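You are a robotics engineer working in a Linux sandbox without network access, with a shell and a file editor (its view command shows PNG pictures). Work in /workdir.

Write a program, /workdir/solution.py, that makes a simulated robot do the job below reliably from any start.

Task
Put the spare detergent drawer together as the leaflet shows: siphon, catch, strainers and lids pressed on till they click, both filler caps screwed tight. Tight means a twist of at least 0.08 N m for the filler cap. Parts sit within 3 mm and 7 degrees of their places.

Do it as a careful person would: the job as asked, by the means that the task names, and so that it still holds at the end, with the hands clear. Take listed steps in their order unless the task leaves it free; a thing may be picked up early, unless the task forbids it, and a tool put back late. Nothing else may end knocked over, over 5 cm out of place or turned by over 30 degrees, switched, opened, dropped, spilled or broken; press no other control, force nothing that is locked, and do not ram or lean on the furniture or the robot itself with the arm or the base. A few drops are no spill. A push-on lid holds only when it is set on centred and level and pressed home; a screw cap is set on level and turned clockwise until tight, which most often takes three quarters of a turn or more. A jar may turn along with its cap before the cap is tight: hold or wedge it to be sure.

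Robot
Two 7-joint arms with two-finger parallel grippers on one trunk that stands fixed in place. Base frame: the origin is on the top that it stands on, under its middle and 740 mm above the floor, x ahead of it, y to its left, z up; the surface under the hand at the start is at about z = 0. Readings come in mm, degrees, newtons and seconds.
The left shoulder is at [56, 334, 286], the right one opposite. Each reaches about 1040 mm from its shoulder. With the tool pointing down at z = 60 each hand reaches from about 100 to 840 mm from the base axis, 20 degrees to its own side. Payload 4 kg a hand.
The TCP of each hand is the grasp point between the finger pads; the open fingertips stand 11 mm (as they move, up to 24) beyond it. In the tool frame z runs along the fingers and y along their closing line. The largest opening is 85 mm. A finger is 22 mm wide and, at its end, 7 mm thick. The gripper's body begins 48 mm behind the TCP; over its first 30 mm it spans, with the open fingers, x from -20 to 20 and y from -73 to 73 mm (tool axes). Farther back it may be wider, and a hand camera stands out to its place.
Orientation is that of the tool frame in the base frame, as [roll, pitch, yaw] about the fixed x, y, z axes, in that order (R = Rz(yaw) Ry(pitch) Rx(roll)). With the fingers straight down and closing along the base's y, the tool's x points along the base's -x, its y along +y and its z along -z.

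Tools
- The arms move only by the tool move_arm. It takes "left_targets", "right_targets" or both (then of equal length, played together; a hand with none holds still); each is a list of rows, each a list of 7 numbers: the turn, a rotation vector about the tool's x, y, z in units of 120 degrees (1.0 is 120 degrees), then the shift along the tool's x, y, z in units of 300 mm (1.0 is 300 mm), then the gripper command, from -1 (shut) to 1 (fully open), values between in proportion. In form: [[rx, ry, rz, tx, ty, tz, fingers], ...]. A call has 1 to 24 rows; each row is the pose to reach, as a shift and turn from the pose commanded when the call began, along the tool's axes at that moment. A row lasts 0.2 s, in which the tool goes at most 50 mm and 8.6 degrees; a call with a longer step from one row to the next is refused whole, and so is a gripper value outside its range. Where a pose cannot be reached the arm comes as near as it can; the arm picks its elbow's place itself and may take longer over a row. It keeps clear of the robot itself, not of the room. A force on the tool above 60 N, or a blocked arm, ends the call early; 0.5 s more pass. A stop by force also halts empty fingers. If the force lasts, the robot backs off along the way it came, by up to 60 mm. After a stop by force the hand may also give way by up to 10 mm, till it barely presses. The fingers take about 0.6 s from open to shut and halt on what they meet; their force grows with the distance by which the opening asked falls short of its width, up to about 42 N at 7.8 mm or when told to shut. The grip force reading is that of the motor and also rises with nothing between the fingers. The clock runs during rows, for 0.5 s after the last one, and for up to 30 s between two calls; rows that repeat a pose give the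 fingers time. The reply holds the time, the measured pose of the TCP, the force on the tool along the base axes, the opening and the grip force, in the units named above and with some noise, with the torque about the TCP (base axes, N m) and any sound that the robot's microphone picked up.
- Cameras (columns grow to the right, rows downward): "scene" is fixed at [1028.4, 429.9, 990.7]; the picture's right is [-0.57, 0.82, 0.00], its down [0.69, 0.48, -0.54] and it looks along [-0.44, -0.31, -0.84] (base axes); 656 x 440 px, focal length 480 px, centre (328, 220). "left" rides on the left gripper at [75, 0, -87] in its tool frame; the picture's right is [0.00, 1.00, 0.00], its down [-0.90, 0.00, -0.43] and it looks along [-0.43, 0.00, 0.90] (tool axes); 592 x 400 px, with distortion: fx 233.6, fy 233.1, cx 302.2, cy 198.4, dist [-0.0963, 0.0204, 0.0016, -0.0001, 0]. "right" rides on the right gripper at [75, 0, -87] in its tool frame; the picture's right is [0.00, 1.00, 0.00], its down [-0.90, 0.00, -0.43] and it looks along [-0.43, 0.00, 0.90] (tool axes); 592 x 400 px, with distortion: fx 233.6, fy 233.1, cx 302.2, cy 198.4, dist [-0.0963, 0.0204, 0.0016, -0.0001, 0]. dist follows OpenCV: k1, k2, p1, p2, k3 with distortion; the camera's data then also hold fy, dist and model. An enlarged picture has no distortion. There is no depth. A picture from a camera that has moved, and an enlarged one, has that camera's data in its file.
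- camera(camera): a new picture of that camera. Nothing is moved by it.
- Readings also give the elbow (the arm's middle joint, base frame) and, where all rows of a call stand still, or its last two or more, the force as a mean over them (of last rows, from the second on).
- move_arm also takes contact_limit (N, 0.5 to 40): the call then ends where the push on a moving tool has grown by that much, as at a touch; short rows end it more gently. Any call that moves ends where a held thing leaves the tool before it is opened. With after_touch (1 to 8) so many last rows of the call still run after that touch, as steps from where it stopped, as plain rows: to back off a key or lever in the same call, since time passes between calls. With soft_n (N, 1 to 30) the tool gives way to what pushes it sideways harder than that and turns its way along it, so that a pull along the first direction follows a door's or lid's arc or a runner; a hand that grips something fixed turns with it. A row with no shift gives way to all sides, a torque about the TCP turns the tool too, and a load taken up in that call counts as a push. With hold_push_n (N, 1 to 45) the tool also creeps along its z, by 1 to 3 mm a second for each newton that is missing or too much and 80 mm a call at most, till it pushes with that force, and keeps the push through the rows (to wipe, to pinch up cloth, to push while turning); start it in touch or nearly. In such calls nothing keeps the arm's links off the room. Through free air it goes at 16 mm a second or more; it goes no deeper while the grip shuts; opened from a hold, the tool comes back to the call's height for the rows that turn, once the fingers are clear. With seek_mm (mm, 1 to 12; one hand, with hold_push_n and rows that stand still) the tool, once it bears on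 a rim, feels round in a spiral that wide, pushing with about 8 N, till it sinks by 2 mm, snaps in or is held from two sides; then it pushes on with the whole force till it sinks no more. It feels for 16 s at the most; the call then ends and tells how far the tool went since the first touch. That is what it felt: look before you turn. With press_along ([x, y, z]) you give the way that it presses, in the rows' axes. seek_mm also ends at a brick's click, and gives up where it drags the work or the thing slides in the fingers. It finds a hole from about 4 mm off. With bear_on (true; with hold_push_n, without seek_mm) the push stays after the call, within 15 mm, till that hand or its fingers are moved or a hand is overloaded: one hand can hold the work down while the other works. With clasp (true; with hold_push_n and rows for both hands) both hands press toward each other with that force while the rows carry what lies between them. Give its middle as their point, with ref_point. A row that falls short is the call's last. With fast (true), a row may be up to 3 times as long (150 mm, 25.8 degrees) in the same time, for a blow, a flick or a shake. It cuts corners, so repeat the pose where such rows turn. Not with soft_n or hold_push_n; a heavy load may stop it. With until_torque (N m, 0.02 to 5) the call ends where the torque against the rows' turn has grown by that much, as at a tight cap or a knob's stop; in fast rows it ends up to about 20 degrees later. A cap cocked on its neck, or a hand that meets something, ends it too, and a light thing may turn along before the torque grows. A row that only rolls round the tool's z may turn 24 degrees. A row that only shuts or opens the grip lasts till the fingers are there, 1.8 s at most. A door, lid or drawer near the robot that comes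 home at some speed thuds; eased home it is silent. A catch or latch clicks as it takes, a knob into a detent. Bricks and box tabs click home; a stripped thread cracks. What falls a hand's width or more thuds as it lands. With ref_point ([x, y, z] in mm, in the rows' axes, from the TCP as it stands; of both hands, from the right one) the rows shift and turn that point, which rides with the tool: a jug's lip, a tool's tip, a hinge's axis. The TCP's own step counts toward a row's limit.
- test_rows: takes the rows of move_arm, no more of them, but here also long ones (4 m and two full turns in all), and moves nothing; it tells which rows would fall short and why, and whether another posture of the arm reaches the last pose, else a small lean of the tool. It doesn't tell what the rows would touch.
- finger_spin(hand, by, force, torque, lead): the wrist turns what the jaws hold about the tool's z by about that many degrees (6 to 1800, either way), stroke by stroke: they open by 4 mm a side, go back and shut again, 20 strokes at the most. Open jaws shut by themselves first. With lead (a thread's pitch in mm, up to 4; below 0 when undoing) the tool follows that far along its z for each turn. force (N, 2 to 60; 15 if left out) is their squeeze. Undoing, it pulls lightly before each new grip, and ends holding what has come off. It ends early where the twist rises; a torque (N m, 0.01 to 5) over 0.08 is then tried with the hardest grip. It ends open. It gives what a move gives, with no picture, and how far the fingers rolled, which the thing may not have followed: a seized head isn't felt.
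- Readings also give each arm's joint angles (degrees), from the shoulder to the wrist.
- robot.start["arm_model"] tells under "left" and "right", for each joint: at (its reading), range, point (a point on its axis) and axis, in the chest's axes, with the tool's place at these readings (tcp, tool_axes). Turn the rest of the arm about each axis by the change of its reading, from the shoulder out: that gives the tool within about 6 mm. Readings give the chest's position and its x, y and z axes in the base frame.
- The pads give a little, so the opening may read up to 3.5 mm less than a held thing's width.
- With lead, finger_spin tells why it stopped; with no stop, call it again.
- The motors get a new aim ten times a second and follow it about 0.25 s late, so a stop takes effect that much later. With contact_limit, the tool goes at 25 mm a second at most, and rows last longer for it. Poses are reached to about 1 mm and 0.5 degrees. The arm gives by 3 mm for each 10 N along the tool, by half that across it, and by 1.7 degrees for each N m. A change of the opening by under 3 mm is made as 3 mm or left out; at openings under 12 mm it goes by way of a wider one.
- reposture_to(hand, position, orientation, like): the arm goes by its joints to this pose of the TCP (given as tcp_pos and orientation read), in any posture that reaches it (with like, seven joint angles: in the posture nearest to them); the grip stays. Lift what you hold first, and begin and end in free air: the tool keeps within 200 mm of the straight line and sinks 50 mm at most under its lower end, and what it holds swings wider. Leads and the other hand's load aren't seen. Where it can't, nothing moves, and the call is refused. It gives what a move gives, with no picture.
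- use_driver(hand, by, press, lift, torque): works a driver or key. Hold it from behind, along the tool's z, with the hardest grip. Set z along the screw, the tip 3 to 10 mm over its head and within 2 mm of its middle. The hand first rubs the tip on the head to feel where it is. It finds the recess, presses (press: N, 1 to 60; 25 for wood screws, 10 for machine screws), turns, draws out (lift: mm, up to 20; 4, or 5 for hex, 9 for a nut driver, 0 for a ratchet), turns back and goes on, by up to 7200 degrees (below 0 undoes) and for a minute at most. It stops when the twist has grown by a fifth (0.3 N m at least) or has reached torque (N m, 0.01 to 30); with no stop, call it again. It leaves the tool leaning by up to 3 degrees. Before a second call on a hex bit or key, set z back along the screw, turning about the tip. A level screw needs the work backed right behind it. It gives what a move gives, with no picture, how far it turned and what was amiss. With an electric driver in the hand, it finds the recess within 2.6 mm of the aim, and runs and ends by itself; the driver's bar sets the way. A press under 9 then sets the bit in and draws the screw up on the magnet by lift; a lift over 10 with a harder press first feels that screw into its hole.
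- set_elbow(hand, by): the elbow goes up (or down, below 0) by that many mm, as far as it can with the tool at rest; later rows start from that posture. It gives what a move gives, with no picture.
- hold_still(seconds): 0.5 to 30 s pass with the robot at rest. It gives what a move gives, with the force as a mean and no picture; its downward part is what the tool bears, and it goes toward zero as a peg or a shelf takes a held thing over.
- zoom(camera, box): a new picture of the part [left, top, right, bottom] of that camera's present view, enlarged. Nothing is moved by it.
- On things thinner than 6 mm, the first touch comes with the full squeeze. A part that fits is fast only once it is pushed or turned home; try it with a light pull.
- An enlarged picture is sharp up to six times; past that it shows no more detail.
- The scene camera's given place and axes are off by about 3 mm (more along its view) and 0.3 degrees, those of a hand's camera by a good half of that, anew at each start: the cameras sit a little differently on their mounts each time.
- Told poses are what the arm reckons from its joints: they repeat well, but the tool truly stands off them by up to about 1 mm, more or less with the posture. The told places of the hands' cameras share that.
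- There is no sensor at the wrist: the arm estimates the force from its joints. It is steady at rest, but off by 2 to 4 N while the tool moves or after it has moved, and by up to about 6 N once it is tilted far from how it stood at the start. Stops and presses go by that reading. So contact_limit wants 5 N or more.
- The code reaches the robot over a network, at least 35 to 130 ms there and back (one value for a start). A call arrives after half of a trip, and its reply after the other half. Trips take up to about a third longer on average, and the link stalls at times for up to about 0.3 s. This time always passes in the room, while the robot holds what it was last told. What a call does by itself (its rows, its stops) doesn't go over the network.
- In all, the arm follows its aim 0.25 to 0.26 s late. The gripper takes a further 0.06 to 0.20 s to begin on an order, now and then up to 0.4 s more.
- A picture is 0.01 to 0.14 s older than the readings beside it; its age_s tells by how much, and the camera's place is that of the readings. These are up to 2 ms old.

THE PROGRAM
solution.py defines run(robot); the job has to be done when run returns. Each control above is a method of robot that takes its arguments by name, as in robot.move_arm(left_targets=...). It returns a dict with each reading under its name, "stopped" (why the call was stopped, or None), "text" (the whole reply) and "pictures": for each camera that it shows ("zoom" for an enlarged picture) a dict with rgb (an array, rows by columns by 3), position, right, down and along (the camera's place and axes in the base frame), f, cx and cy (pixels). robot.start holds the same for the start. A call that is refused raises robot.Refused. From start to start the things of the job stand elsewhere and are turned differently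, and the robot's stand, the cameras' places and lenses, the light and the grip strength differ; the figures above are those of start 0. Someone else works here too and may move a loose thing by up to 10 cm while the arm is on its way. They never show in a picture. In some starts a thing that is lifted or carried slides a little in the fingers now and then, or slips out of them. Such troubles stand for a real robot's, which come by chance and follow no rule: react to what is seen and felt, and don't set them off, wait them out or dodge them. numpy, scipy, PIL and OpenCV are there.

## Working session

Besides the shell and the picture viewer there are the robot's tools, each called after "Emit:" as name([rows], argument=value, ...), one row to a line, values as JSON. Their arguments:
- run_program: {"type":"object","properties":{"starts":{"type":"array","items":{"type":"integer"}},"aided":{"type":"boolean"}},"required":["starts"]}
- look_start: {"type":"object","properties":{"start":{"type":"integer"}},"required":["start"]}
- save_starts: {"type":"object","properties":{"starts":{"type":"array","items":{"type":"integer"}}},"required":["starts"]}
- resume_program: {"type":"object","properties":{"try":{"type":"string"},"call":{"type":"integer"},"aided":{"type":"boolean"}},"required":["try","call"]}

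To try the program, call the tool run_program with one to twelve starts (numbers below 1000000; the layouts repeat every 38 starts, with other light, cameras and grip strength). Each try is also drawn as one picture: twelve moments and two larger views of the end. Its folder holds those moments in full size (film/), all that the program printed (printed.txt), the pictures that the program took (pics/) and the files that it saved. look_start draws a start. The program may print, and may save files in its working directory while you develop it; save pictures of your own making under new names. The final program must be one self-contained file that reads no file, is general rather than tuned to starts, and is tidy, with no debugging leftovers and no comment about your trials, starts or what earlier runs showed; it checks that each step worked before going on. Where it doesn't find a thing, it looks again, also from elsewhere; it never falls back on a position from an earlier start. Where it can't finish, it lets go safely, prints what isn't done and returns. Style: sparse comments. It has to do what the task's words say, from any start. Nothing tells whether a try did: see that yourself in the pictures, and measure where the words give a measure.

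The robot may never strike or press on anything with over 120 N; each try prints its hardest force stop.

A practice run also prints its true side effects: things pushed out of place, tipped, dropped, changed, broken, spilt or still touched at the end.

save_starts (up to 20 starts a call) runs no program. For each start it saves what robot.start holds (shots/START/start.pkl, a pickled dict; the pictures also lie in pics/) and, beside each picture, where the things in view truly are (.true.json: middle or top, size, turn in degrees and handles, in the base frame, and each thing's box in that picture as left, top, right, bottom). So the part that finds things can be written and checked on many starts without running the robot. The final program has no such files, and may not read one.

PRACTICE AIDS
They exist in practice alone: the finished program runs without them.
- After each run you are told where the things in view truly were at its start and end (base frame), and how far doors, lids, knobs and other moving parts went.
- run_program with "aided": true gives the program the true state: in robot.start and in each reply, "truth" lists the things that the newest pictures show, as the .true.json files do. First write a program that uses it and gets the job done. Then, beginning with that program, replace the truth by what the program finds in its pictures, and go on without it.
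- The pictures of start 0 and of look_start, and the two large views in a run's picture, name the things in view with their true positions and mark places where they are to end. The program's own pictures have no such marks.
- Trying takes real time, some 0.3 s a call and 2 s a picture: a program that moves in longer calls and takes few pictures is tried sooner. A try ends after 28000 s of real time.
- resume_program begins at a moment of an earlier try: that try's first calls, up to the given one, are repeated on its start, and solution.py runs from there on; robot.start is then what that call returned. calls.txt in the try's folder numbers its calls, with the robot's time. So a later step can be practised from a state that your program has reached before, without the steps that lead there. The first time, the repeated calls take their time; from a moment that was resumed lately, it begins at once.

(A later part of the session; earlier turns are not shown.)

View /workdir/v/c.png

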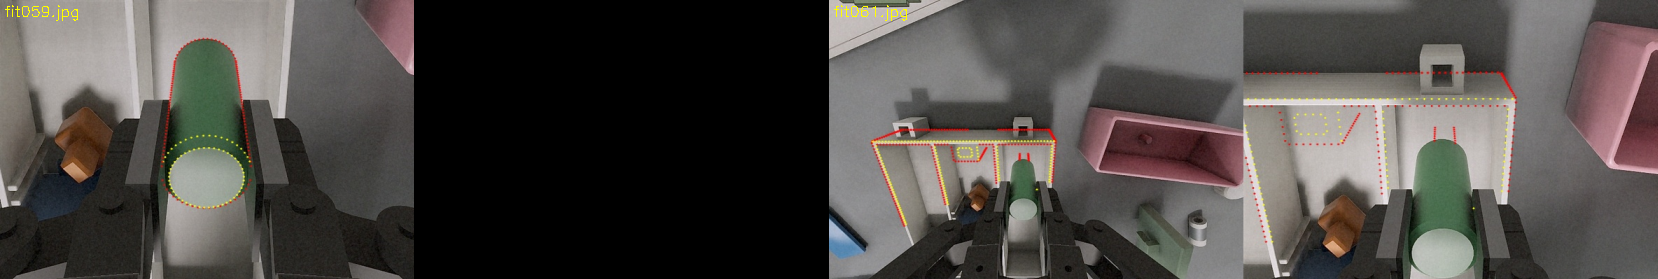

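```bash
cd /workdir && cat > t28.py <<'EOF'
exec(open('/workdir/dev/off.py').read())
fit=_fit
import re
def go(r):
    L=open(r+'/log.txt').read(); m=re.search(r'#(\d+) take',L)
    if not m or not os.path.exists(f'{r}/state{int(m[1]):04d}.pkl'): return ''
    n=int(m[1]); job=state(f'{r}/state{n:04d}.pkl'); tray=job.tray; S=tray.shape.solids
    feat=Shape([S[1],S[2],S[3],S[7],S[13]],tray.shape.marks)
    out=[]
    for k in sorted(picmap(r)):
        if k>n: break
        d=json.load(open(picmap(r)[k]))
        if d['f']>260: continue
        p=pic(r,k); h=min(job.hands,key=lambda h:abs(h.lens['f']-d['f']))
        v=View(p,h.mount,balance=h.balance); v.blockers=[(finger_shape(85),v.told@inverse(CAMERA))]
        vis=job.in_sight(v,around(tray.shape,tray.T,0),job.room.screens([tray])).mean()
        if vis<0.3: continue
        F=[job.measure(tray,[v],spread((3,3,.2),(.1,.1,1.5)),T) for T in (tray.T,tray.T@pose(turn(Z,180)))]
        G=[fit(feat,f.T,[v],spread((.3,.3,.1)),None,job.room.screens([tray])+[(Shape([S[i] for i in range(len(S)) if i not in(1,2,3,7,13)]),f.T)]) for f in F]
        out.append('%d:%.1f %.2f/%.2f f %.2f/%.2f'%(k,vis,F[0].score,F[1].score,G[0].score,G[1].score))
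    return r[-3:]+' '+' | '.join(out[::2][:3])
from multiprocessing import Pool
with Pool(2) as P: print('\n'.join(P.map(go,sorted(glob.glob('runs/03[67]*')))))
EOF
export OPENBLAS_NUM_THREADS=1; time python3 t28.py
```

```text
115 2:0.5 0.48/0.42 f 0.73/0.30 | 8:0.5 0.48/0.43 f 0.72/0.30 | 10:0.5 0.48/0.42 f 0.72/0.28
116 2:0.5 0.51/0.45 f 0.78/0.32 | 8:0.5 0.51/0.45 f 0.78/0.33 | 10:0.5 0.51/0.44 f 0.79/0.33
117 4:0.9 0.48/0.37 f 0.81/0.25 | 41:0.9 0.47/0.40 f 0.80/0.24
118 2:0.4 0.56/0.50 f 0.65/0.30 | 8:0.4 0.56/0.50 f 0.66/0.29 | 10:0.4 0.56/0.51 f 0.66/0.30
123 2:0.4 0.58/0.56 f 0.84/0.38 | 8:0.4 0.59/0.54 f 0.84/0.33 | 10:0.4 0.59/0.56 f 0.84/0.34
125 2:0.4 0.54/0.46 f 0.83/0.28 | 8:0.4 0.56/0.47 f 0.83/0.29 | 10:0.4 0.55/0.47 f 0.83/0.27
128 2:0.4 0.45/0.39 f 0.75/0.19 | 8:0.4 0.44/0.38 f 0.75/0.18 | 10:0.4 0.44/0.39 f 0.75/0.18
133 2:0.4 0.60/0.52 f 0.81/0.40 | 8:0.4 0.60/0.52 f 0.82/0.41 | 10:0.4 0.60/0.52 f 0.81/0.43
142 2:0.5 0.67/0.50 f 0.76/0.20 | 8:0.5 0.67/0.52 f 0.75/0.26 | 10:0.5 0.67/0.52 f 0.76/0.26
144 2:0.8 0.44/0.38 f 0.75/0.29 | 8:0.8 0.44/0.38 f 0.75/0.28 | 10:0.8 0.44/0.38 f 0.75/0.28
147 2:0.4 0.63/0.53 f 0.85/0.29 | 8:0.4 0.62/0.51 f 0.86/0.29 | 10:0.4 0.62/0.51 f 0.86/0.28
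148 4:0.9 0.50/0.46 f 0.79/0.30 | 36:0.9 0.51/0.45 f 0.77/0.27 | 63:0.6 0.42/0.37 f 0.78/0.27
157 2:0.5 0.42/0.45 f 0.33/0.71 | 8:0.5 0.42/0.45 f 0.32/0.69 | 10:0.5 0.42/0.46 f 0.29/0.69
158 2:0.3 0.62/0.52 f 0.82/0.31 | 8:0.3 0.61/0.52 f 0.82/0.35 | 10:0.3 0.61/0.52 f 0.82/0.35
162 2:0.3 0.45/0.39 f 0.75/0.33 | 8:0.3 0.45/0.39 f 0.75/0.32 | 10:0.3 0.45/0.38 f 0.76/0.32
164 4:0.9 0.59/0.52 f 0.79/0.25 | 42:0.9 0.59/0.51 f 0.79/0.26
168 2:0.4 0.43/0.36 f 0.73/0.18 | 8:0.4 0.42/0.35 f 0.72/0.22 | 10:0.4 0.42/0.35 f 0.72/0.19
169 2:0.7 0.62/0.54 f 0.70/0.26 | 8:0.7 0.62/0.55 f 0.70/0.28 | 10:0.7 0.62/0.55 f 0.70/0.28
170 2:0.7 0.62/0.53 f 0.82/0.25 | 8:0.7 0.62/0.53 f 0.82/0.23 | 10:0.7 0.62/0.53 f 0.82/0.22
172 2:0.3 0.55/0.50 f 0.73/0.29 | 8:0.3 0.56/0.50 f 0.72/0.28 | 10:0.3 0.56/0.50 f 0.72/0.29
173 2:0.3 0.57/0.52 f 0.78/0.30 | 8:0.3 0.56/0.52 f 0.78/0.30 | 10:0.3 0.56/0.52 f 0.78/0.33
175 4:0.9 0.55/0.48 f 0.72/0.32 | 50:0.9 0.54/0.48 f 0.74/0.33
177 2:0.8 0.46/0.40 f 0.77/0.28 | 8:0.8 0.46/0.40 f 0.78/0.27 | 10:0.8 0.47/0.41 f 0.77/0.25
178 2:0.4 0.52/0.46 f 0.76/0.28 | 8:0.4 0.52/0.45 f 0.75/0.27 | 10:0.4 0.52/0.45 f 0.75/0.27
real	0m14.997s
user	0m27.385s
sys	0m0.309s
```

```bash
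cd /workdir && python3 - <<'EOF'
import sys; sys.path.insert(0,'/workdir/dev')
from sub import *
between('src/b_parts.py',"def tray_kind():","def flap_kind():",'''@functools.cache
def tray_fittings():
    """What tells one end of the tray from the other."""
    solids = [block((29, 83), (44.5, 47.5), (1, 45)), block(24, (80, 99), (1, 45)),
              lathe([(10, 1), (10, 36.5), (7, 38)], (56.25, 72.25))]
    solids += [block((46 * s, 64 * s), (-116, -99), (0, 40)) for s in (1, -1)]
    holes = [oblong(12.8, 8.8, 45, (0, 89))] + [oblong(9.1, 9.1, 40, (55 * s, -108.1)) for s in (1, -1)]
    return Shape(solids, [(hole, Z) for hole in holes])


def tray_kind():
    solids = [block(170, 200, (0, 3.8))] + tray_fittings().solids
    for s in (1, -1):
        solids += [block((85 * s, 82 * s), 200, (0, 45)), block(170, (100 * s, 97 * s), (0, 45)),
                   block((27.5 * s, 30.5 * s), 198, (1, 45))]
        solids += [block((23.6 * s, 29 * s), y, (1, 43)) for y in ((-15.4, -12.6), (-7.4, -4.6))]
    return Kind(Shape(solids, tray_fittings().marks), cream)


''')
sub('src/h_sight.py','''    def guesses(self''','''    def check_ends(self, views):
        """Turn the empty tray's pose round if its fittings show at the other end."""
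        tray, choices = self.tray, []
        for angle, bonus in ((0, 0.15), (180, 0)):
            T = self.measure(tray, views, spread((3, 3, 0), (0, 0, 1.5)), tray.T @ pose(turn(Z, angle)), wobble=1.0).T
            screens = self.room.screens([tray]) + [(tray.shape, T)]
            found = fit(tray_fittings(), T, views, spread(0.3), None, screens, wobble=1.0)
            choices.append((found.score * min(8 * found.seen, 1) + bonus, T))
        if choices[1][0] > choices[0][0]:
            tray.put(choices[1][1])

    def guesses(self''',
"""        for view in self.search([self.tray] + self.parts, centre, 450, (330, 440), views=views):
            self.note_clutter(view)
""","""        views = self.search([self.tray] + self.parts, centre, 450, (330, 440), views)
        self.check_ends(views)
        for view in views:
            self.note_clutter(view)
""",
"""        built, drawer = self.built()
        screens, best""","""        built, drawer = self.built()
        if built == [tray]:
            self.check_ends(views[:1])
        screens, best""")
EOF
cat > t28.py <<'EOF'
exec(open('/workdir/dev/off.py').read())
import re
OUT=[]
def fit(shape,*a,**k):
    F=_fit(shape,*a,**k)
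    if shape is tray_fittings(): OUT.append('%.2f(%.2f)'%(F.score,F.seen))
    return F
def go(r):
    L=open(r+'/log.txt').read(); m=re.search(r'#(\d+) take',L); n=int(m[1]); job=state(f'{r}/state{n:04d}.pkl'); tray=job.tray; V=[]; OUT.clear(); seen=set()
    for k in sorted(picmap(r)):
        if k>n: break
        d=json.load(open(picmap(r)[k]))
        if d['f']>260 or tuple(d['position']) in seen: continue
        seen.add(tuple(d['position'])); h=min(job.hands,key=lambda h:abs(h.lens['f']-d['f']))
        v=View(pic(r,k),h.mount,balance=h.balance); v.blockers=[(finger_shape(85),v.told@inverse(CAMERA))]; V.append(v)
    T=tray.T; job.check_ends(V); OUT.append('FLIP' if angle_between(T,tray.T)>90 else '|')
    n=int(re.search(r'#(\d+) insert powder',L)[1]); job=state(f'{r}/state{n:04d}.pkl'); tray=job.tray; part=job.parts[0]; h=part.base
    z=[k for k in sorted(picmap(r)) if k>n]
    for k in z[1:2]+z[4:5]:
        v=View(pic(r,k),h.mount,balance=h.balance); h.T=v.told@inverse(CAMERA); v.blockers=[(finger_shape(int(h.opening)),h.T)]
        T=tray.T; job.check_ends([v]); OUT.append('FLIP' if angle_between(T,tray.T)>90 else '|')
    return r[-3:]+' '+' '.join(OUT)
from multiprocessing import Pool
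with Pool(2) as P: print('\n'.join(P.map(go,sorted(glob.glob('runs/03[67]*')))))
EOF
export OPENBLAS_NUM_THREADS=1; time python3 t28.py
```

```text
115 0.73(4.84) 0.30(4.89) | 0.76(0.50) 0.30(0.43) | 0.75(0.50) 0.31(0.42) |
116 0.74(2.53) 0.30(2.53) | 0.82(0.50) 0.24(0.44) | 0.83(0.50) 0.25(0.40) |
117 0.73(1.77) 0.25(1.94) | 0.83(0.32) 0.19(0.46) | 0.83(0.26) 0.17(0.45) |
118 0.70(2.03) 0.27(2.41) | 0.86(0.49) 0.18(0.49) | 0.84(0.41) 0.19(0.49) |
123 0.79(2.90) 0.30(2.60) | 0.89(0.48) 0.23(0.49) | 0.88(0.41) 0.30(0.49) |
125 0.72(3.91) 0.27(4.03) | 0.81(0.50) 0.30(0.44) | 0.81(0.50) 0.31(0.41) |
128 0.77(1.63) 0.26(2.13) | 0.78(0.41) 0.30(0.23) | 0.77(0.41) 0.28(0.23) |
133 0.70(3.34) 0.35(3.30) | 0.84(0.50) 0.28(0.45) | 0.83(0.50) 0.31(0.42) |
142 0.67(2.44) 0.26(2.60) | 0.70(0.29) 0.25(0.38) | 0.82(0.31) 0.17(0.33) |
144 0.69(2.87) 0.30(2.94) | 0.84(0.34) 0.21(0.29) | 0.86(0.28) 0.23(0.29) |
147 0.77(3.04) 0.25(2.60) | 0.90(0.20) 0.24(0.31) | 0.92(0.17) 0.20(0.32) |
148 0.76(2.87) 0.24(2.79) | 0.78(0.40) 0.24(0.38) | 0.76(0.43) 0.23(0.34) |
157 0.34(2.35) 0.64(2.02) FLIP 0.00(0.00) 0.95(0.09) FLIP 0.64(0.19) 0.25(0.29) |
158 0.76(2.40) 0.27(2.37) | 0.00(0.00) 0.00(0.00) | 0.00(0.00) 0.00(0.00) |
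162 0.61(2.21) 0.26(2.18) | 0.00(0.00) 0.00(0.00) | 0.00(0.00) 0.00(0.00) |
164 0.76(2.00) 0.25(2.25) | 0.65(0.14) 0.14(0.23) | 0.64(0.16) 0.21(0.18) |
168 0.67(2.97) 0.25(3.05) | 0.00(0.00) 0.00(0.00) | 0.00(0.00) 0.00(0.00) |
169 0.72(3.09) 0.27(2.35) | 0.00(0.00) 0.00(0.00) | 0.59(0.31) 0.26(0.24) |
170 0.71(3.02) 0.22(3.17) | 0.80(0.09) 0.02(0.07) | 0.86(0.13) 0.02(0.16) |
172 0.71(2.04) 0.30(1.97) | 0.00(0.00) 0.17(0.10) | 0.00(0.00) 0.14(0.09) |
173 0.73(2.62) 0.30(2.22) | 0.62(0.08) 0.11(0.08) | 0.00(0.00) 0.00(0.00) |
175 0.75(2.98) 0.31(2.90) | 0.00(0.00) 0.00(0.00) | 0.00(0.00) 0.00(0.00) |
177 0.77(2.66) 0.27(2.49) | 0.00(0.00) 0.00(0.00) | 0.77(0.12) 0.35(0.27) |
178 0.71(2.68) 0.30(2.42) | 0.00(0.00) 0.00(0.00) | 0.80(0.14) 0.31(0.10) |
real	0m10.779s
user	0m20.328s
sys	0m0.349s
```

```bash
cd /workdir && python3 - <<'EOF'
import sys; sys.path.insert(0,'/workdir/dev')
from sub import *
between('src/h_sight.py',"    def check_ends(","    def guesses(",'''    def check_ends(self, views):
        """Settle which way round the tray stands by its fittings alone."""
        tray, prior = self.tray, spread((3, 3, 0), (0, 0, 1.5))
        ways = [self.measure(tray, views, prior, tray.T @ pose(turn(Z, angle)), wobble=1.0).T for angle in (0, 180)]
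        screens = self.room.screens([tray])
        tray.put(max(ways, key=lambda T: fit(tray_fittings(), T, views, spread(0.3), None, screens + [(tray.shape, T)], 1.0).score))

''')
sub('src/h_sight.py',"""        if built == [tray]:
            self.check_ends(views[:1])
""","",
"view.T, view.blockers = tools[k] @ CAMERA, hand.blockers(q[k])","view.T, view.blockers = tools[k] @ CAMERA, hand.blockers(q[k]) + hand.other.blockers()")
sub('src/f_plan.py',
"def __init__(self, room, hand, thing, T, grasps, tilt_cost=0.025, most_tilt=61):","def __init__(self, room, hand, thing, T, grasps, tilt_cost=0.025, most_tilt=61, squeeze=0.0):",
"""                cost[live] += np.where(np.minimum(gap, low - 0.2) < -slack, np.inf, 1.5 * np.exp(-gap.clip(-3) / 2.5))
""","""                narrow = 1.5 * np.exp(-gap.clip(-3) / 2.5) + 8 * (gap < -slack)
                cost[live] += np.where(np.minimum(gap + squeeze, low - 0.2) < -slack, np.inf, narrow)
""",
"""    def at_rest(self, T):
        offers = [Offers(self.room, hand, self.part, T, self.part.kind.grasps) for hand in self.room.hands]
""","""    def at_rest(self, T, squeeze=0.0):
        offers = [Offers(self.room, hand, self.part, T, self.part.kind.grasps, squeeze=squeeze) for hand in self.room.hands]
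""",
"""        part = self.part
        takes = self.in_hand(part.base) if part.base in self.room.hands else self.at_rest(part.T)
        if not any(np.isfinite(take.cost).any() for take in takes):
            raise Trouble(f'neither hand can take the {part.name} where it lies')
        best = self.onward(takes, True)
""","""        takes = self.takes
        best = self.onward(takes, True)
""",
"""            raise Trouble(f'there is no way to bring the {part.name} to its place')""",
"""            raise Trouble(f'there is no way to bring the {self.part.name} to its place')""",
"""        self.seats = {hand: self.at_seat(hand, part.kind.grasps) for hand in room.hands}

    def can_seat(self):
        return any(np.isfinite(seat.cost).any() for seat in self.seats.values())
""","""        self.seats = {hand: self.at_seat(hand, part.kind.grasps) for hand in room.hands}

    @functools.cached_property
    def takes(self):
        part = self.part
        return self.in_hand(part.base) if part.base in self.room.hands else self.at_rest(part.T, PLAY - LEAST_PLAY)

    def can_seat(self):
        return feasible(self.seats.values())
""",
"""class Offers:""","""def feasible(offers):
    return any(np.isfinite(offer.cost).any() for offer in offers)


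class Offers:""",
"        turns = turns[::max(1, len(turns) // 4)]\n","        turns = turns[::max(1, len(turns) // 4)] if len(take.cost) > 1 else turns\n")
sub('src/a_geometry.py',"PLAY = 4.0  # mm by which each finger opens off a part","PLAY, LEAST_PLAY = 4.0, 1.6  # mm by which each finger opens off a part, as a rule and in a narrow place")
sub('src/i_job.py',
"""        hand.approach(tool(height))
        hand.move(tool(), contact_limit=12)
""","""        hand.approach(tool(height))
        if gripper_boxes(width).at(tool()).gap(self.room.obstacles(part))[0] < -0.5:
            hand.grip(width + 2 * LEAST_PLAY)
        hand.move(tool(), contact_limit=12)
""",
'''    def hand_over(self''','''    def roomier_place(self, part, planner):
        """The twist that takes a part that is hemmed in to where a hand can take it, or else toward more room."""
        obstacles, choices = self.room.obstacles(part), []
        now = part.shape.boxes.at(part.T).gap(obstacles)[0]
        for bearing, by, swing in itertools.product(range(0, 360, 20), (12, 28, 50), range(-40, 41, 20)):
            twist = np.r_[by * turn(Z, bearing) @ X, np.radians(swing) * Z]
            way = part.shape.boxes.at(np.array([twisted(part.T, share * twist, part.middle) for share in (0.3, 0.65, 1)]))
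            gaps = np.minimum(way.gap(obstacles, 30.0), self.room.wall_gap(way))
            if gaps.min() > min(now, 0) - 1:
                choices.append((0.1 * by + 0.1 * abs(swing) - gaps[-1], twist))
        if not choices:
            raise Trouble(f'the {part.name} is wedged in')
        twists = [twist for _, twist in sorted(choices, key=lambda choice: choice[0])]
        return next((twist for twist in twists[:50:2] if feasible(planner.at_rest(twisted(part.T, twist, part.middle)))), twists[0])

    def work_free(self, part, planner):
        """Drag a part that neither hand can take, with the shut fingertips on top of it."""
        middle, T, twist = part.middle, part.T, self.roomier_place(part, planner)
        top = middle + (part.shape.boxes.at(T).beyond(Z[None])[0, 0] - middle[2]) * Z
        tools = [pose(turn(Z, yaw) @ turn(Y, 180 + lean), top) @ pose(p=-(fingertip(0) + 4) * Z)
                 for yaw in range(0, 360, 30) for lean in (0, -25, 25)]
        touches = Grasps((inverse(T) @ tool, 0, 0.0) for tool in tools)
        offer = min((Offers(self.room, hand, part, T, touches, 0.1) for hand in self.hands), key=lambda offer: offer.cost.min())
        if not feasible([offer]):
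            part.forget()
            raise Trouble(f'neither hand can get at the {part.name}')
        hand, i = offer.hand, offer.cost.argmin()
        tool = T @ offer.turn[i] @ touches.poses[i]
        self.travel(hand, shifted(tool, offer.rise[i] * Z), offer.q[i], tool)
        hand.grip(0)
        part.tumbled = True
        self.scan(hand, hand.look(), [part])
        if part.known and np.abs(part.middle - middle).max() < 4 and np.abs(part.T[2, 2] - T[2, 2]) < 0.15:
            hand.approach(shifted(tool, 8 * Z))
            hand.feel(shifted(tool, (middle[2] - top[2] - 8) * Z), 2, contact_limit=6)
            hand.feel(twisted(hand.aim, twist, middle), 4, hold_push_n=8, press_along=(-hand.T[2, :3]).tolist())
            self.rise(hand)
            self.scan(hand, hand.look(), [part])

    def hand_over(self''',
"""                leg = planner.next_leg(held and part.mishaps > 1)
""","""                if not feasible(planner.takes):
                    self.work_free(part, planner)
                    continue
                leg = planner.next_leg(held and part.mishaps > 1)
""")
EOF
sed -i "s/'take','hand_over'/'take','work_free','hand_over'/" dev/spy.py
cat > t29.py <<'EOF'
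exec(open('/workdir/dev/off.py').read())
import re
def go(r):
    L=open(r+'/log.txt').read().split('\n'); out=[]
    for i,l in enumerate(L):
        if ' FAIL ' in l and 'neither' in l:
            n=[int(m[1]) for x in L[:i] if (m:=re.search(r'#(\d+) recover',x))][-1]
            job=state(f'{r}/state{n:04d}.pkl'); name=l.split('FAIL ')[1].split(' neither')[0]
            part=[p for p in job.parts if p.name==name][0]; t0=time.time()
            if lowest(part.shape.boxes.at(part.T))[0]<-0.5: part.put(job.settled(part,part.T,part.middle+300*Z))
            P=Planner(job.room,part,1); s=f'{r[-3:]} {n} {name[:12]} '
            if feasible(P.takes):
                try: leg=P.next_leg(); s+='take %.0f'%leg.cost+(' meet' if leg.meeting else ' relay' if leg.target is not None else '')
                except Trouble as e: s+=str(e)
            else:
                try: tw=job.roomier_place(part,P); s+=f'drag {tw[:2].round()} {np.degrees(tw[5]):.0f} {feasible(P.at_rest(twisted(part.T,tw,part.middle)))}'
                except Trouble as e: s+=str(e)
            out.append(s+' %.0fs'%(time.time()-t0))
    return '\n'.join(out)
from multiprocessing import Pool
with Pool(2) as P: print('\n'.join(filter(None,P.map(go,sorted(glob.glob('runs/037*'))))))
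job=state('runs/037_start158/state0889.pkl'); part=job.parts[9]; leg=Planner(job.room,part,1).next_leg(); print(leg.cost,bool(leg.meeting))
EOF
export OPENBLAS_NUM_THREADS=1; time python3 t29.py
```

```text
157 242 release catc drag [47. 17.] 0 True 1s
158 1504 filler cap o take 8 0s
158 1649 drawer front drag [ 14. -24.] -20 False 1s
162 236 siphon cap drag [21. 18.] 0 True 1s
164 1172 filler cap o take 19 meet 0s
168 197 release catc take 16 meet 1s
168 572 detergent ta drag [-2. 12.] 0 False 1s
168 778 strainer of  drag [-28.   0.] -20 True 1s
168 857 filler cap o take 20 meet 0s
170 104 powder flap take 26 6s
170 593 strainer of  take 43 relay 11s
172 1060 softener lid drag [-21.  18.] 0 True 1s
175 159 release catc take 32 relay 2s
175 669 detergent li drag [ 5. 28.] 20 True 1s
175 1371 drawer front drag [-38.  32.] 0 True 1s
178 275 siphon cap drag [ 47. -17.] 0 True 2s
178 1751 filler cap o take 45 relay 4s
13.890239217367052 True
real	0m21.438s
user	0m36.486s
sys	0m0.272s
```

```bash
cd /workdir && cat > dev/e16.py <<'EOF'
def run(robot):
    job=restore(robot,STATE)
    try:
        p=[p for p in job.parts if p.tumbled and not p.fast][-1]; job.bring(p); print('OK',p.name)
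    except Exception: log(traceback.format_exc()[-700:]); print('FAIL')
EOF
python3 dev/build.py dev/spy.py runs/037_start162/state0236.pkl dev/e16.py; cat lg tr | head -20
```

```text
#!/bin/bash
# compact log
cat runs/$1*/log.txt | sed 's/  */ /g; s/-0\. /0 /g; s/-0\.\]/0]/g; s/\. / /g; s/\.\]/]/g; s/check_//; s/ of th / /' | cut -c1-${2:-170}
#!/bin/bash
# steps and troubles only
./lg $1 ${2:-150} | grep -v " fit[0-9]\| scan \|cont=\|hold=\|'heard': 'snap'\| press \|finger_spin {\|is_tight\| screw " | sed 's/ of the / /; s/the //g; s/TROUBLE/!!/' | cut -c1-${2:-150}
```

Emit:
resume_program(try="037_start162", call=236)

```text
start 162: the program ran to its end; ended at 441 s after 109 calls; force stops 0; side effects: none; picture: runs/038_start162/film.png
truly, at the start (base frame, mm): detergent drawer tray middle [271.0, 164.0, 23.0], turned 82.0 degrees; powder flap middle [461.0, 494.0, 32.0], turned -172.0 degrees; drawer front middle [314.0, -55.0, 37.0], turned -67.0 degrees; detergent tank middle [271.0, 313.0, 30.0], turned -91.0 degrees; softener tank middle [168.0, 7.0, 30.0], turned 89.0 degrees; siphon cap middle [416.0, -176.0, 11.0], turned 36.0 degrees; release catch middle [293.0, 472.0, 9.0], turned -120.0 degrees; strainer middle [411.0, 370.0, 9.0], turned 1.0 degrees; detergent tank lid middle [87.0, 458.0, 11.0], turned -117.0 degrees; filler cap middle [312.0, 572.0, 8.0], turned 26.0 degrees; strainer middle [413.0, -41.0, 9.0], turned 12.0 degrees; softener tank lid middle [106.0, -137.0, 11.0], turned 139.0 degrees; filler cap middle [462.0, 12.0, 8.0], turned 104.0 degrees; catch block middle [378.0, 480.0, 9.0], turned -90.0 degrees; leaflet middle [615.0, 170.0, 133.0], turned -88.0 degrees; dish brush middle [598.0, 680.0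, 20.0], turned -82.0 degrees
truly, at the end (base frame, mm): detergent drawer tray middle [268.0, 164.0, 23.0], turned 82.0 degrees; powder flap middle [270.0, 163.0, 36.0], turned -98.0 degrees; drawer front middle [314.0, -55.0, 37.0], turned -67.0 degrees; detergent tank middle [271.0, 313.0, 30.0], turned -91.0 degrees; softener tank middle [168.0, 7.0, 30.0], turned 89.0 degrees; siphon cap middle [196.0, 231.0, 36.0], turned -10.0 degrees; release catch middle [172.0, 177.0, 45.0], turned 82.0 degrees; strainer middle [411.0, 370.0, 9.0], turned 1.0 degrees; detergent tank lid middle [87.0, 458.0, 11.0], turned -117.0 degrees; filler cap middle [312.0, 572.0, 8.0], turned 26.0 degrees; strainer middle [424.0, -4.0, 9.0], turned -88.0 degrees; softener tank lid middle [106.0, -137.0, 11.0], turned 139.0 degrees; filler cap middle [463.0, 13.0, 8.0], turned 103.0 degrees; catch block middle [378.0, 481.0, 9.0], turned -91.0 degrees; leaflet middle [615.0, 170.0, 133.0], turned -88.0 degrees
OK siphon cap
```

```bash
cd /workdir && sed -i "s/| sed 's\/  \*/| sed \"s\/,\\\\? *'hardest[^,}]*\/\/; s\/{}\/\/\" | grep -v 'move_arm *\$\\\\|reposture_to *\$' | sed 's\/  */" lg; cat lg; ./lg 038 140 | grep -v "check_\|fit.* load\|fit.* drawer" | head -40
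```

```text
#!/bin/bash
# compact log
cat runs/$1*/log.txt | sed "s/,\? *'hardest[^,}]*//; s/{}//" | grep -v 'move_arm *$\|reposture_to *$' | sed 's/  */ /g; s/-0\. /0 /g; s/-0\.\]/0]/g; s/\. / /g; s/\.\]/]/g; s/check_//; s/ of th / /' | cut -c1-${2:-170}
 0.0 #236 work_free siphon cap
 300.7 fit1 locate siphon cap s=0.76 n=0.82 d=[1.9 0.3 0 ] r=[0 0 -2]
 300.7 fit2 locate siphon cap s=0.84 n=0.67 d=[1.3 0.2 -1.5] r=[-1.4 0 -1.5]
 300.7 fit3 locate siphon cap s=0.90 n=0.67 d=[0.3 -0.3 -4 ] r=[-5 -2.1 0.2]
 300.7 fit4 locate siphon cap s=0.81 n=0.67 d=[0.1 0 0.1] r=[0 0 -0.4]
 300.7 fit5 locate siphon cap s=0.74 n=0.67 d=[1.9 0.8 0 ] r=[0 0 1.7]
 300.7 fit6 locate siphon cap s=0.75 n=0.67 d=[2.1 0.9 0.5] r=[1.4 0.4 1.1]
 300.7 fit7 locate siphon cap s=0.77 n=0.67 d=[2.3 1 1.3] r=[2.3 -1.9 0.9]
 300.7 fit8 locate siphon cap s=0.71 n=0.67 d=[0.1 -0.6 0 ] r=[0 0 -0.9]
 300.7 fit9 locate siphon cap s=0.71 n=0.67 d=[2.2 -1.2 0 ] r=[0 0 2.5]
 300.7 fit10 locate siphon cap s=0.74 n=0.67 d=[2.5 -1 0.9] r=[2.1 -0.3 1.6]
 300.7 fit11 locate siphon cap s=0.75 n=0.67 d=[4.1 -0.3 4.7] r=[-1.7 -4.7 3.3]
 300.7 fit12 locate siphon cap s=0.71 n=0.67 d=[0 -0.7 0 ] r=[0 0 -0.7]
 300.7 fit13 locate siphon cap s=0.83 n=0.67 d=[-1.7 -1.6 0.1] r=[0 0 -4.7]
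 300.7 fit14 locate siphon cap s=0.86 n=0.67 d=[-1.3 -1.5 0.9] r=[-0.2 -0.2 -4.6]
 300.7 fit15 locate siphon cap s=0.87 n=0.67 d=[-1.1 -1.4 1.6] r=[2.4 -14.8 -5.3]
 300.7 fit16 locate siphon cap s=0.83 n=0.67 d=[0 -0.2 0.1] r=[0 0 0.4]
 300.7 fit17 locate siphon cap s=0.72 n=0.25 d=[-0.6 2.7 0 ] r=[0 0.1 -1.9]
 300.7 fit18 locate siphon cap s=0.52 n=0.20 d=[0.5 4 -0.2] r=[2.6 -3.3 0 ]
 300.7 fit19 locate siphon cap s=0.66 n=0.06 d=[1.8 0 -2.6] r=[-0.2 -9.1 1 ]
 300.7 fit20 locate siphon cap s=0.56 n=0.06 d=[0.1 0.2 0 ] r=[0 0 -0.1]
 300.7 fit21 locate siphon cap s=0.42 n=0.17 d=[-1.3 -0.3 0 ] r=[0 0 -0.6]
 300.7 fit22 locate siphon cap s=0.56 n=0.17 d=[-0.7 -0.6 -0.4] r=[2.8 -1.5 0.5]
 300.7 fit23 locate siphon cap s=0.53 n=0.18 d=[-0.1 0.3 1.2] r=[2.2 -4.4 0.4]
 300.7 fit24 locate siphon cap s=0.43 n=0.17 d=[-0.8 0 0 ] r=[0 0 -1.1]
 300.7 fit25 locate siphon cap s=0.00 n=0.00 d=[0 0 0] r=[0 0 0]
 300.7 fit26 locate siphon cap s=0.61 n=0.07 d=[1.4 1.4 0 ] r=[-0.3 -3 0.4]
 300.7 fit27 locate siphon cap s=0.00 n=0.00 d=[0 0 0] r=[0 0 0]
 300.7 fit28 locate siphon cap s=0.39 n=0.16 d=[-0.3 1 0 ] r=[0 0 0.2]
 300.7 fit29 locate siphon cap s=0.20 n=0.72 d=[-3.2 -1.2 0 ] r=[0 0 0.2]
 300.7 fit30 locate siphon cap s=0.28 n=0.70 d=[-2.4 -2.9 0 ] r=[5.4 4.5 0 ]
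 300.7 fit31 locate siphon cap s=0.29 n=0.70 d=[-2 -3.1 1.3] r=[5.6 5.6 0.4]
 300.7 fit32 locate siphon cap s=0.20 n=0.72 d=[1.4 -1 0 ] r=[0 0 0]
 300.7 fit33 locate siphon cap s=0.50 n=0.14 d=[-0.8 -0.8 0 ] r=[-0.1 0 0.7]
 300.7 fit34 locate siphon cap s=0.62 n=0.13 d=[-1.5 -2.2 -0.1] r=[3 -1.6 0.5]
 300.7 fit35 locate siphon cap s=0.56 n=0.16 d=[-0.3 -0.1 3.1] r=[1.5 -8 0.4]
 300.7 fit36 locate siphon cap s=0.50 n=0.14 d=[0.7 1.3 0 ] r=[-0.1 0 0.2]
 300.7 fit37 locate siphon cap s=0.21 n=0.64 d=[-2.4 -1.2 0 ] r=[0 0 0.2]
 300.7 fit38 locate siphon cap s=0.28 n=0.63 d=[-3.5 -2.9 -0.1] r=[5.2 2 -0.1]
 300.7 fit39 locate siphon cap s=0.32 n=0.59 d=[-0.2 -3.1 2.7] r=[5.6 7.5 -0.1]
```

```bash
cd /workdir && sed -i 's/_QUIET=("identify","calibrate")/_QUIET=("identify","calibrate","locate")/' dev/spy.py; ./lg 038 140 | grep -v " locate\|fit.* load\|fit.* drawer" | head -30
```

```text
 0.0 #236 work_free siphon cap
 300.7 scan left siphon cap:+0.83 d=[ 0.3 -0.3 -4.1] a=5
 300.7 #250 work_free siphon cap
 310.1 scan left siphon cap:+0.83 d=[0 0.2 0 ] a=0
 324.2 #268 hold=8 off [361 -15.9 38.3] F [-0.4 -1.2 3.3] M [0.17, -0.1, -0.11] o 0.0
 325.4 scan left siphon cap:-1.62 d=[ 6.6 4.7 0 ] a=1
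 325.4 #280 take siphon cap cost 29 left
 346.4 scan left siphon cap:+0.86 d=[-0.1 0.1 0 ] a=0
 357.2 fit301 low s=0.90 w=0.82 d=[ 0.1 0.2 0 ]
 364.2 #299 set_down siphon cap cost 24 left
 380.4 #302 cont=18 off [-411.7 -131 32.5] F [-0.7 1.2 1.8] M [0.0, -0.02, 0.02] o 60.0
 383.4 #303 cont=6 off [-411.6 -130.8 4.8] F [0.2 0.2 2.8] M [-0.03, 0.1, 0.07] o 60.0
 385.5 #305 take siphon cap cost 12 left
 398.5 scan left siphon cap:+0.85 d=[-2.1 -1.6 0 ] a=0
 407.2 fit360 low s=0.81 w=0.81 d=[ 0.4 0 0 ]
 412.4 #323 insert siphon cap
 426.2 #331 cont=18 off [-0.2 0.7 42.4] F [-2.5 -0.1 4.1] M [-0.14, -0.46, -0.21] o 21.6
 427.6 #335 cont=18 off [-0.1 0.5 34 ] F [-2.6 0.5 4.9] M [-0.32, -0.63, 0.01] o 21.6
 429.4 #336 cont=6 off [ 0.3 -0.2 27.8] F [ 0.3 -0.2 4.5] M [-0.19, -0.43, -0.13] o 21.6
 431.5 #337 cont=8 off [ 0.5 -0.4 1.1] F [-1.2 1.2 9.7] M [-0.13, -0.37, -0.17] o 21.6
 431.5 #337 press left
 433.4 #338 hold=12 off [ 0.5 -0.3 1 ] F [-0.8 1 13.6] M [-0.12, -0.34, -0.17] o 21.6
 435.4 #339 hold=20 off [ 0.5 -0.2 0.9] F [ 0.7 2.3 19.4] M [-0.04, -0.31, -0.2] o 21.6
 437.3 #340 move_arm {'heard': 'snap'}
 437.3 #340 hold=28 off [ 0.8 -0.3 0.1] F [ 0 2.2 26.7] M [-0.3, -0.33, -0.03] o 21.2
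 438.7 #341 hold=8 off [ 0.5 -0.2 0.1] F [0.5 3.1 8.6] M [-0.2, -0.28, -0.08] o 21.2
```

```bash
cd /workdir && ./lg 037_start178 140 | awk '/#493 recover/,/FAIL/' | grep -v "reversed_fit\|fit.* load\|fit.* drawer" | head -40
```

```text
 587.3 #493 recover strainer of the detergent tank
 587.3 #493 search
 591.0 scan right
 599.0 scan right
 599.0 #517 make_way left
 609.3 scan right strainer of:0.33
 609.3 #535 make_way right
 622.9 scan left strainer of:LOST
 632.6 scan right strainer of:0.26
 644.0 scan right strainer of:+0.24 d=[-5.8 4.1 0.6] a=6
 644.0 LIES strainer of [237.2 55.4 69 ] tilt 180 TRUE None
 644.0 #586 take strainer of the detergent tank cost 17 left
 662.1 scan left strainer of:LOST
 662.1 #609 search
 662.1 #609 make_way left
 676.2 scan right
 687.4 scan right strainer of:0.24
 698.4 scan right strainer of:+0.04 d=[ 3.8 -16 13.6] a=165
 710.5 scan right strainer of:LOST
 710.5 #687 make_way right
 724.3 scan left strainer of:0.23
 724.3 #704 make_way left
 738.9 scan right strainer of:LOST
 738.9 #722 make_way left
 757.3 scan right strainer of:0.20
 769.5 scan right strainer of:+0.04 d=[12.2 0.4 3.3] a=1
 780.3 scan right strainer of:-0.04 d=[ 179.5 -159.3 -19.8] a=174
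 789.4 scan right strainer of:+0.01 d=[ 9.6 31.3 0 ] a=0
 799.8 scan right strainer of:+0.09 d=[ 1 -2.4 -14 ] a=7
 809.1 scan right strainer of:LOST
 809.1 #830 make_way right
 830.4 scan left strainer of:0.29
 830.4 #847 make_way left
 844.6 scan right strainer of:LOST
 856.8 scan right
 856.8 #882 make_way left
 871.6 scan right
 871.6 TROUBLE not found: strainer of the detergent tank
 871.6 #901 recover strainer of the detergent tank
 871.6 #901 search
```

```bash
cd /workdir && python3 - <<'EOF'
import sys; sys.path.insert(0,'/workdir/dev')
from sub import *
sub('src/h_sight.py',"""            for thing in wanted:
                thing.tumbled |= attempt > 7 and not thing.known
            views.append(self.look_round(hand))
""","""            views.append(self.look_round(hand))
            for thing in wanted:
                if thing.tumbled and thing.trust < self.SURE - 0.025 * attempt:
                    thing.forget()
                thing.tumbled |= attempt > 6 and not thing.known
""")
EOF
cat fastall; export OPENBLAS_NUM_THREADS=1; time ./fastall 27 31 2>&1 | tail -8 | cut -c1-200
```

```text
#!/bin/bash
# planning test over layouts (38.. = mirrored); results in /tmp/fast/
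export OPENBLAS_NUM_THREADS=1; rm -rf /tmp/fast; mkdir -p /tmp/fast
echo $@ | tr ' ' '\n' | xargs -P 2 -I{} sh -c 'timeout 900 python3 /workdir/dev/fake.py {} dev/spy.py dev/e9.py fast > /tmp/fast/{}.txt 2>&1'
real	0m35.762s
user	0m42.354s
sys	0m0.754s
```

```bash
cd /workdir && tail -n 3 /tmp/fast/*.txt | cut -c1-200; python3 dev/build.py dev/spy.py dev/e15.py; cp -r src /tmp/src_039
```

```text
==> /tmp/fast/27.txt <==
CRASH
27 time 83 cpu 7 not in: ['siphon cap', 'detergent tank', 'softener tank', 'strainer of the detergent tank', 'strainer of the softener tank', 'detergent lid', 'softener lid', 'filler cap of the deterg

==> /tmp/fast/31.txt <==
CRASH
31 time 235 cpu 35 not in: ['strainer of the detergent tank', 'strainer of the softener tank', 'detergent lid', 'softener lid', 'filler cap of the detergent lid', 'filler cap of the softener lid', 'dr
```

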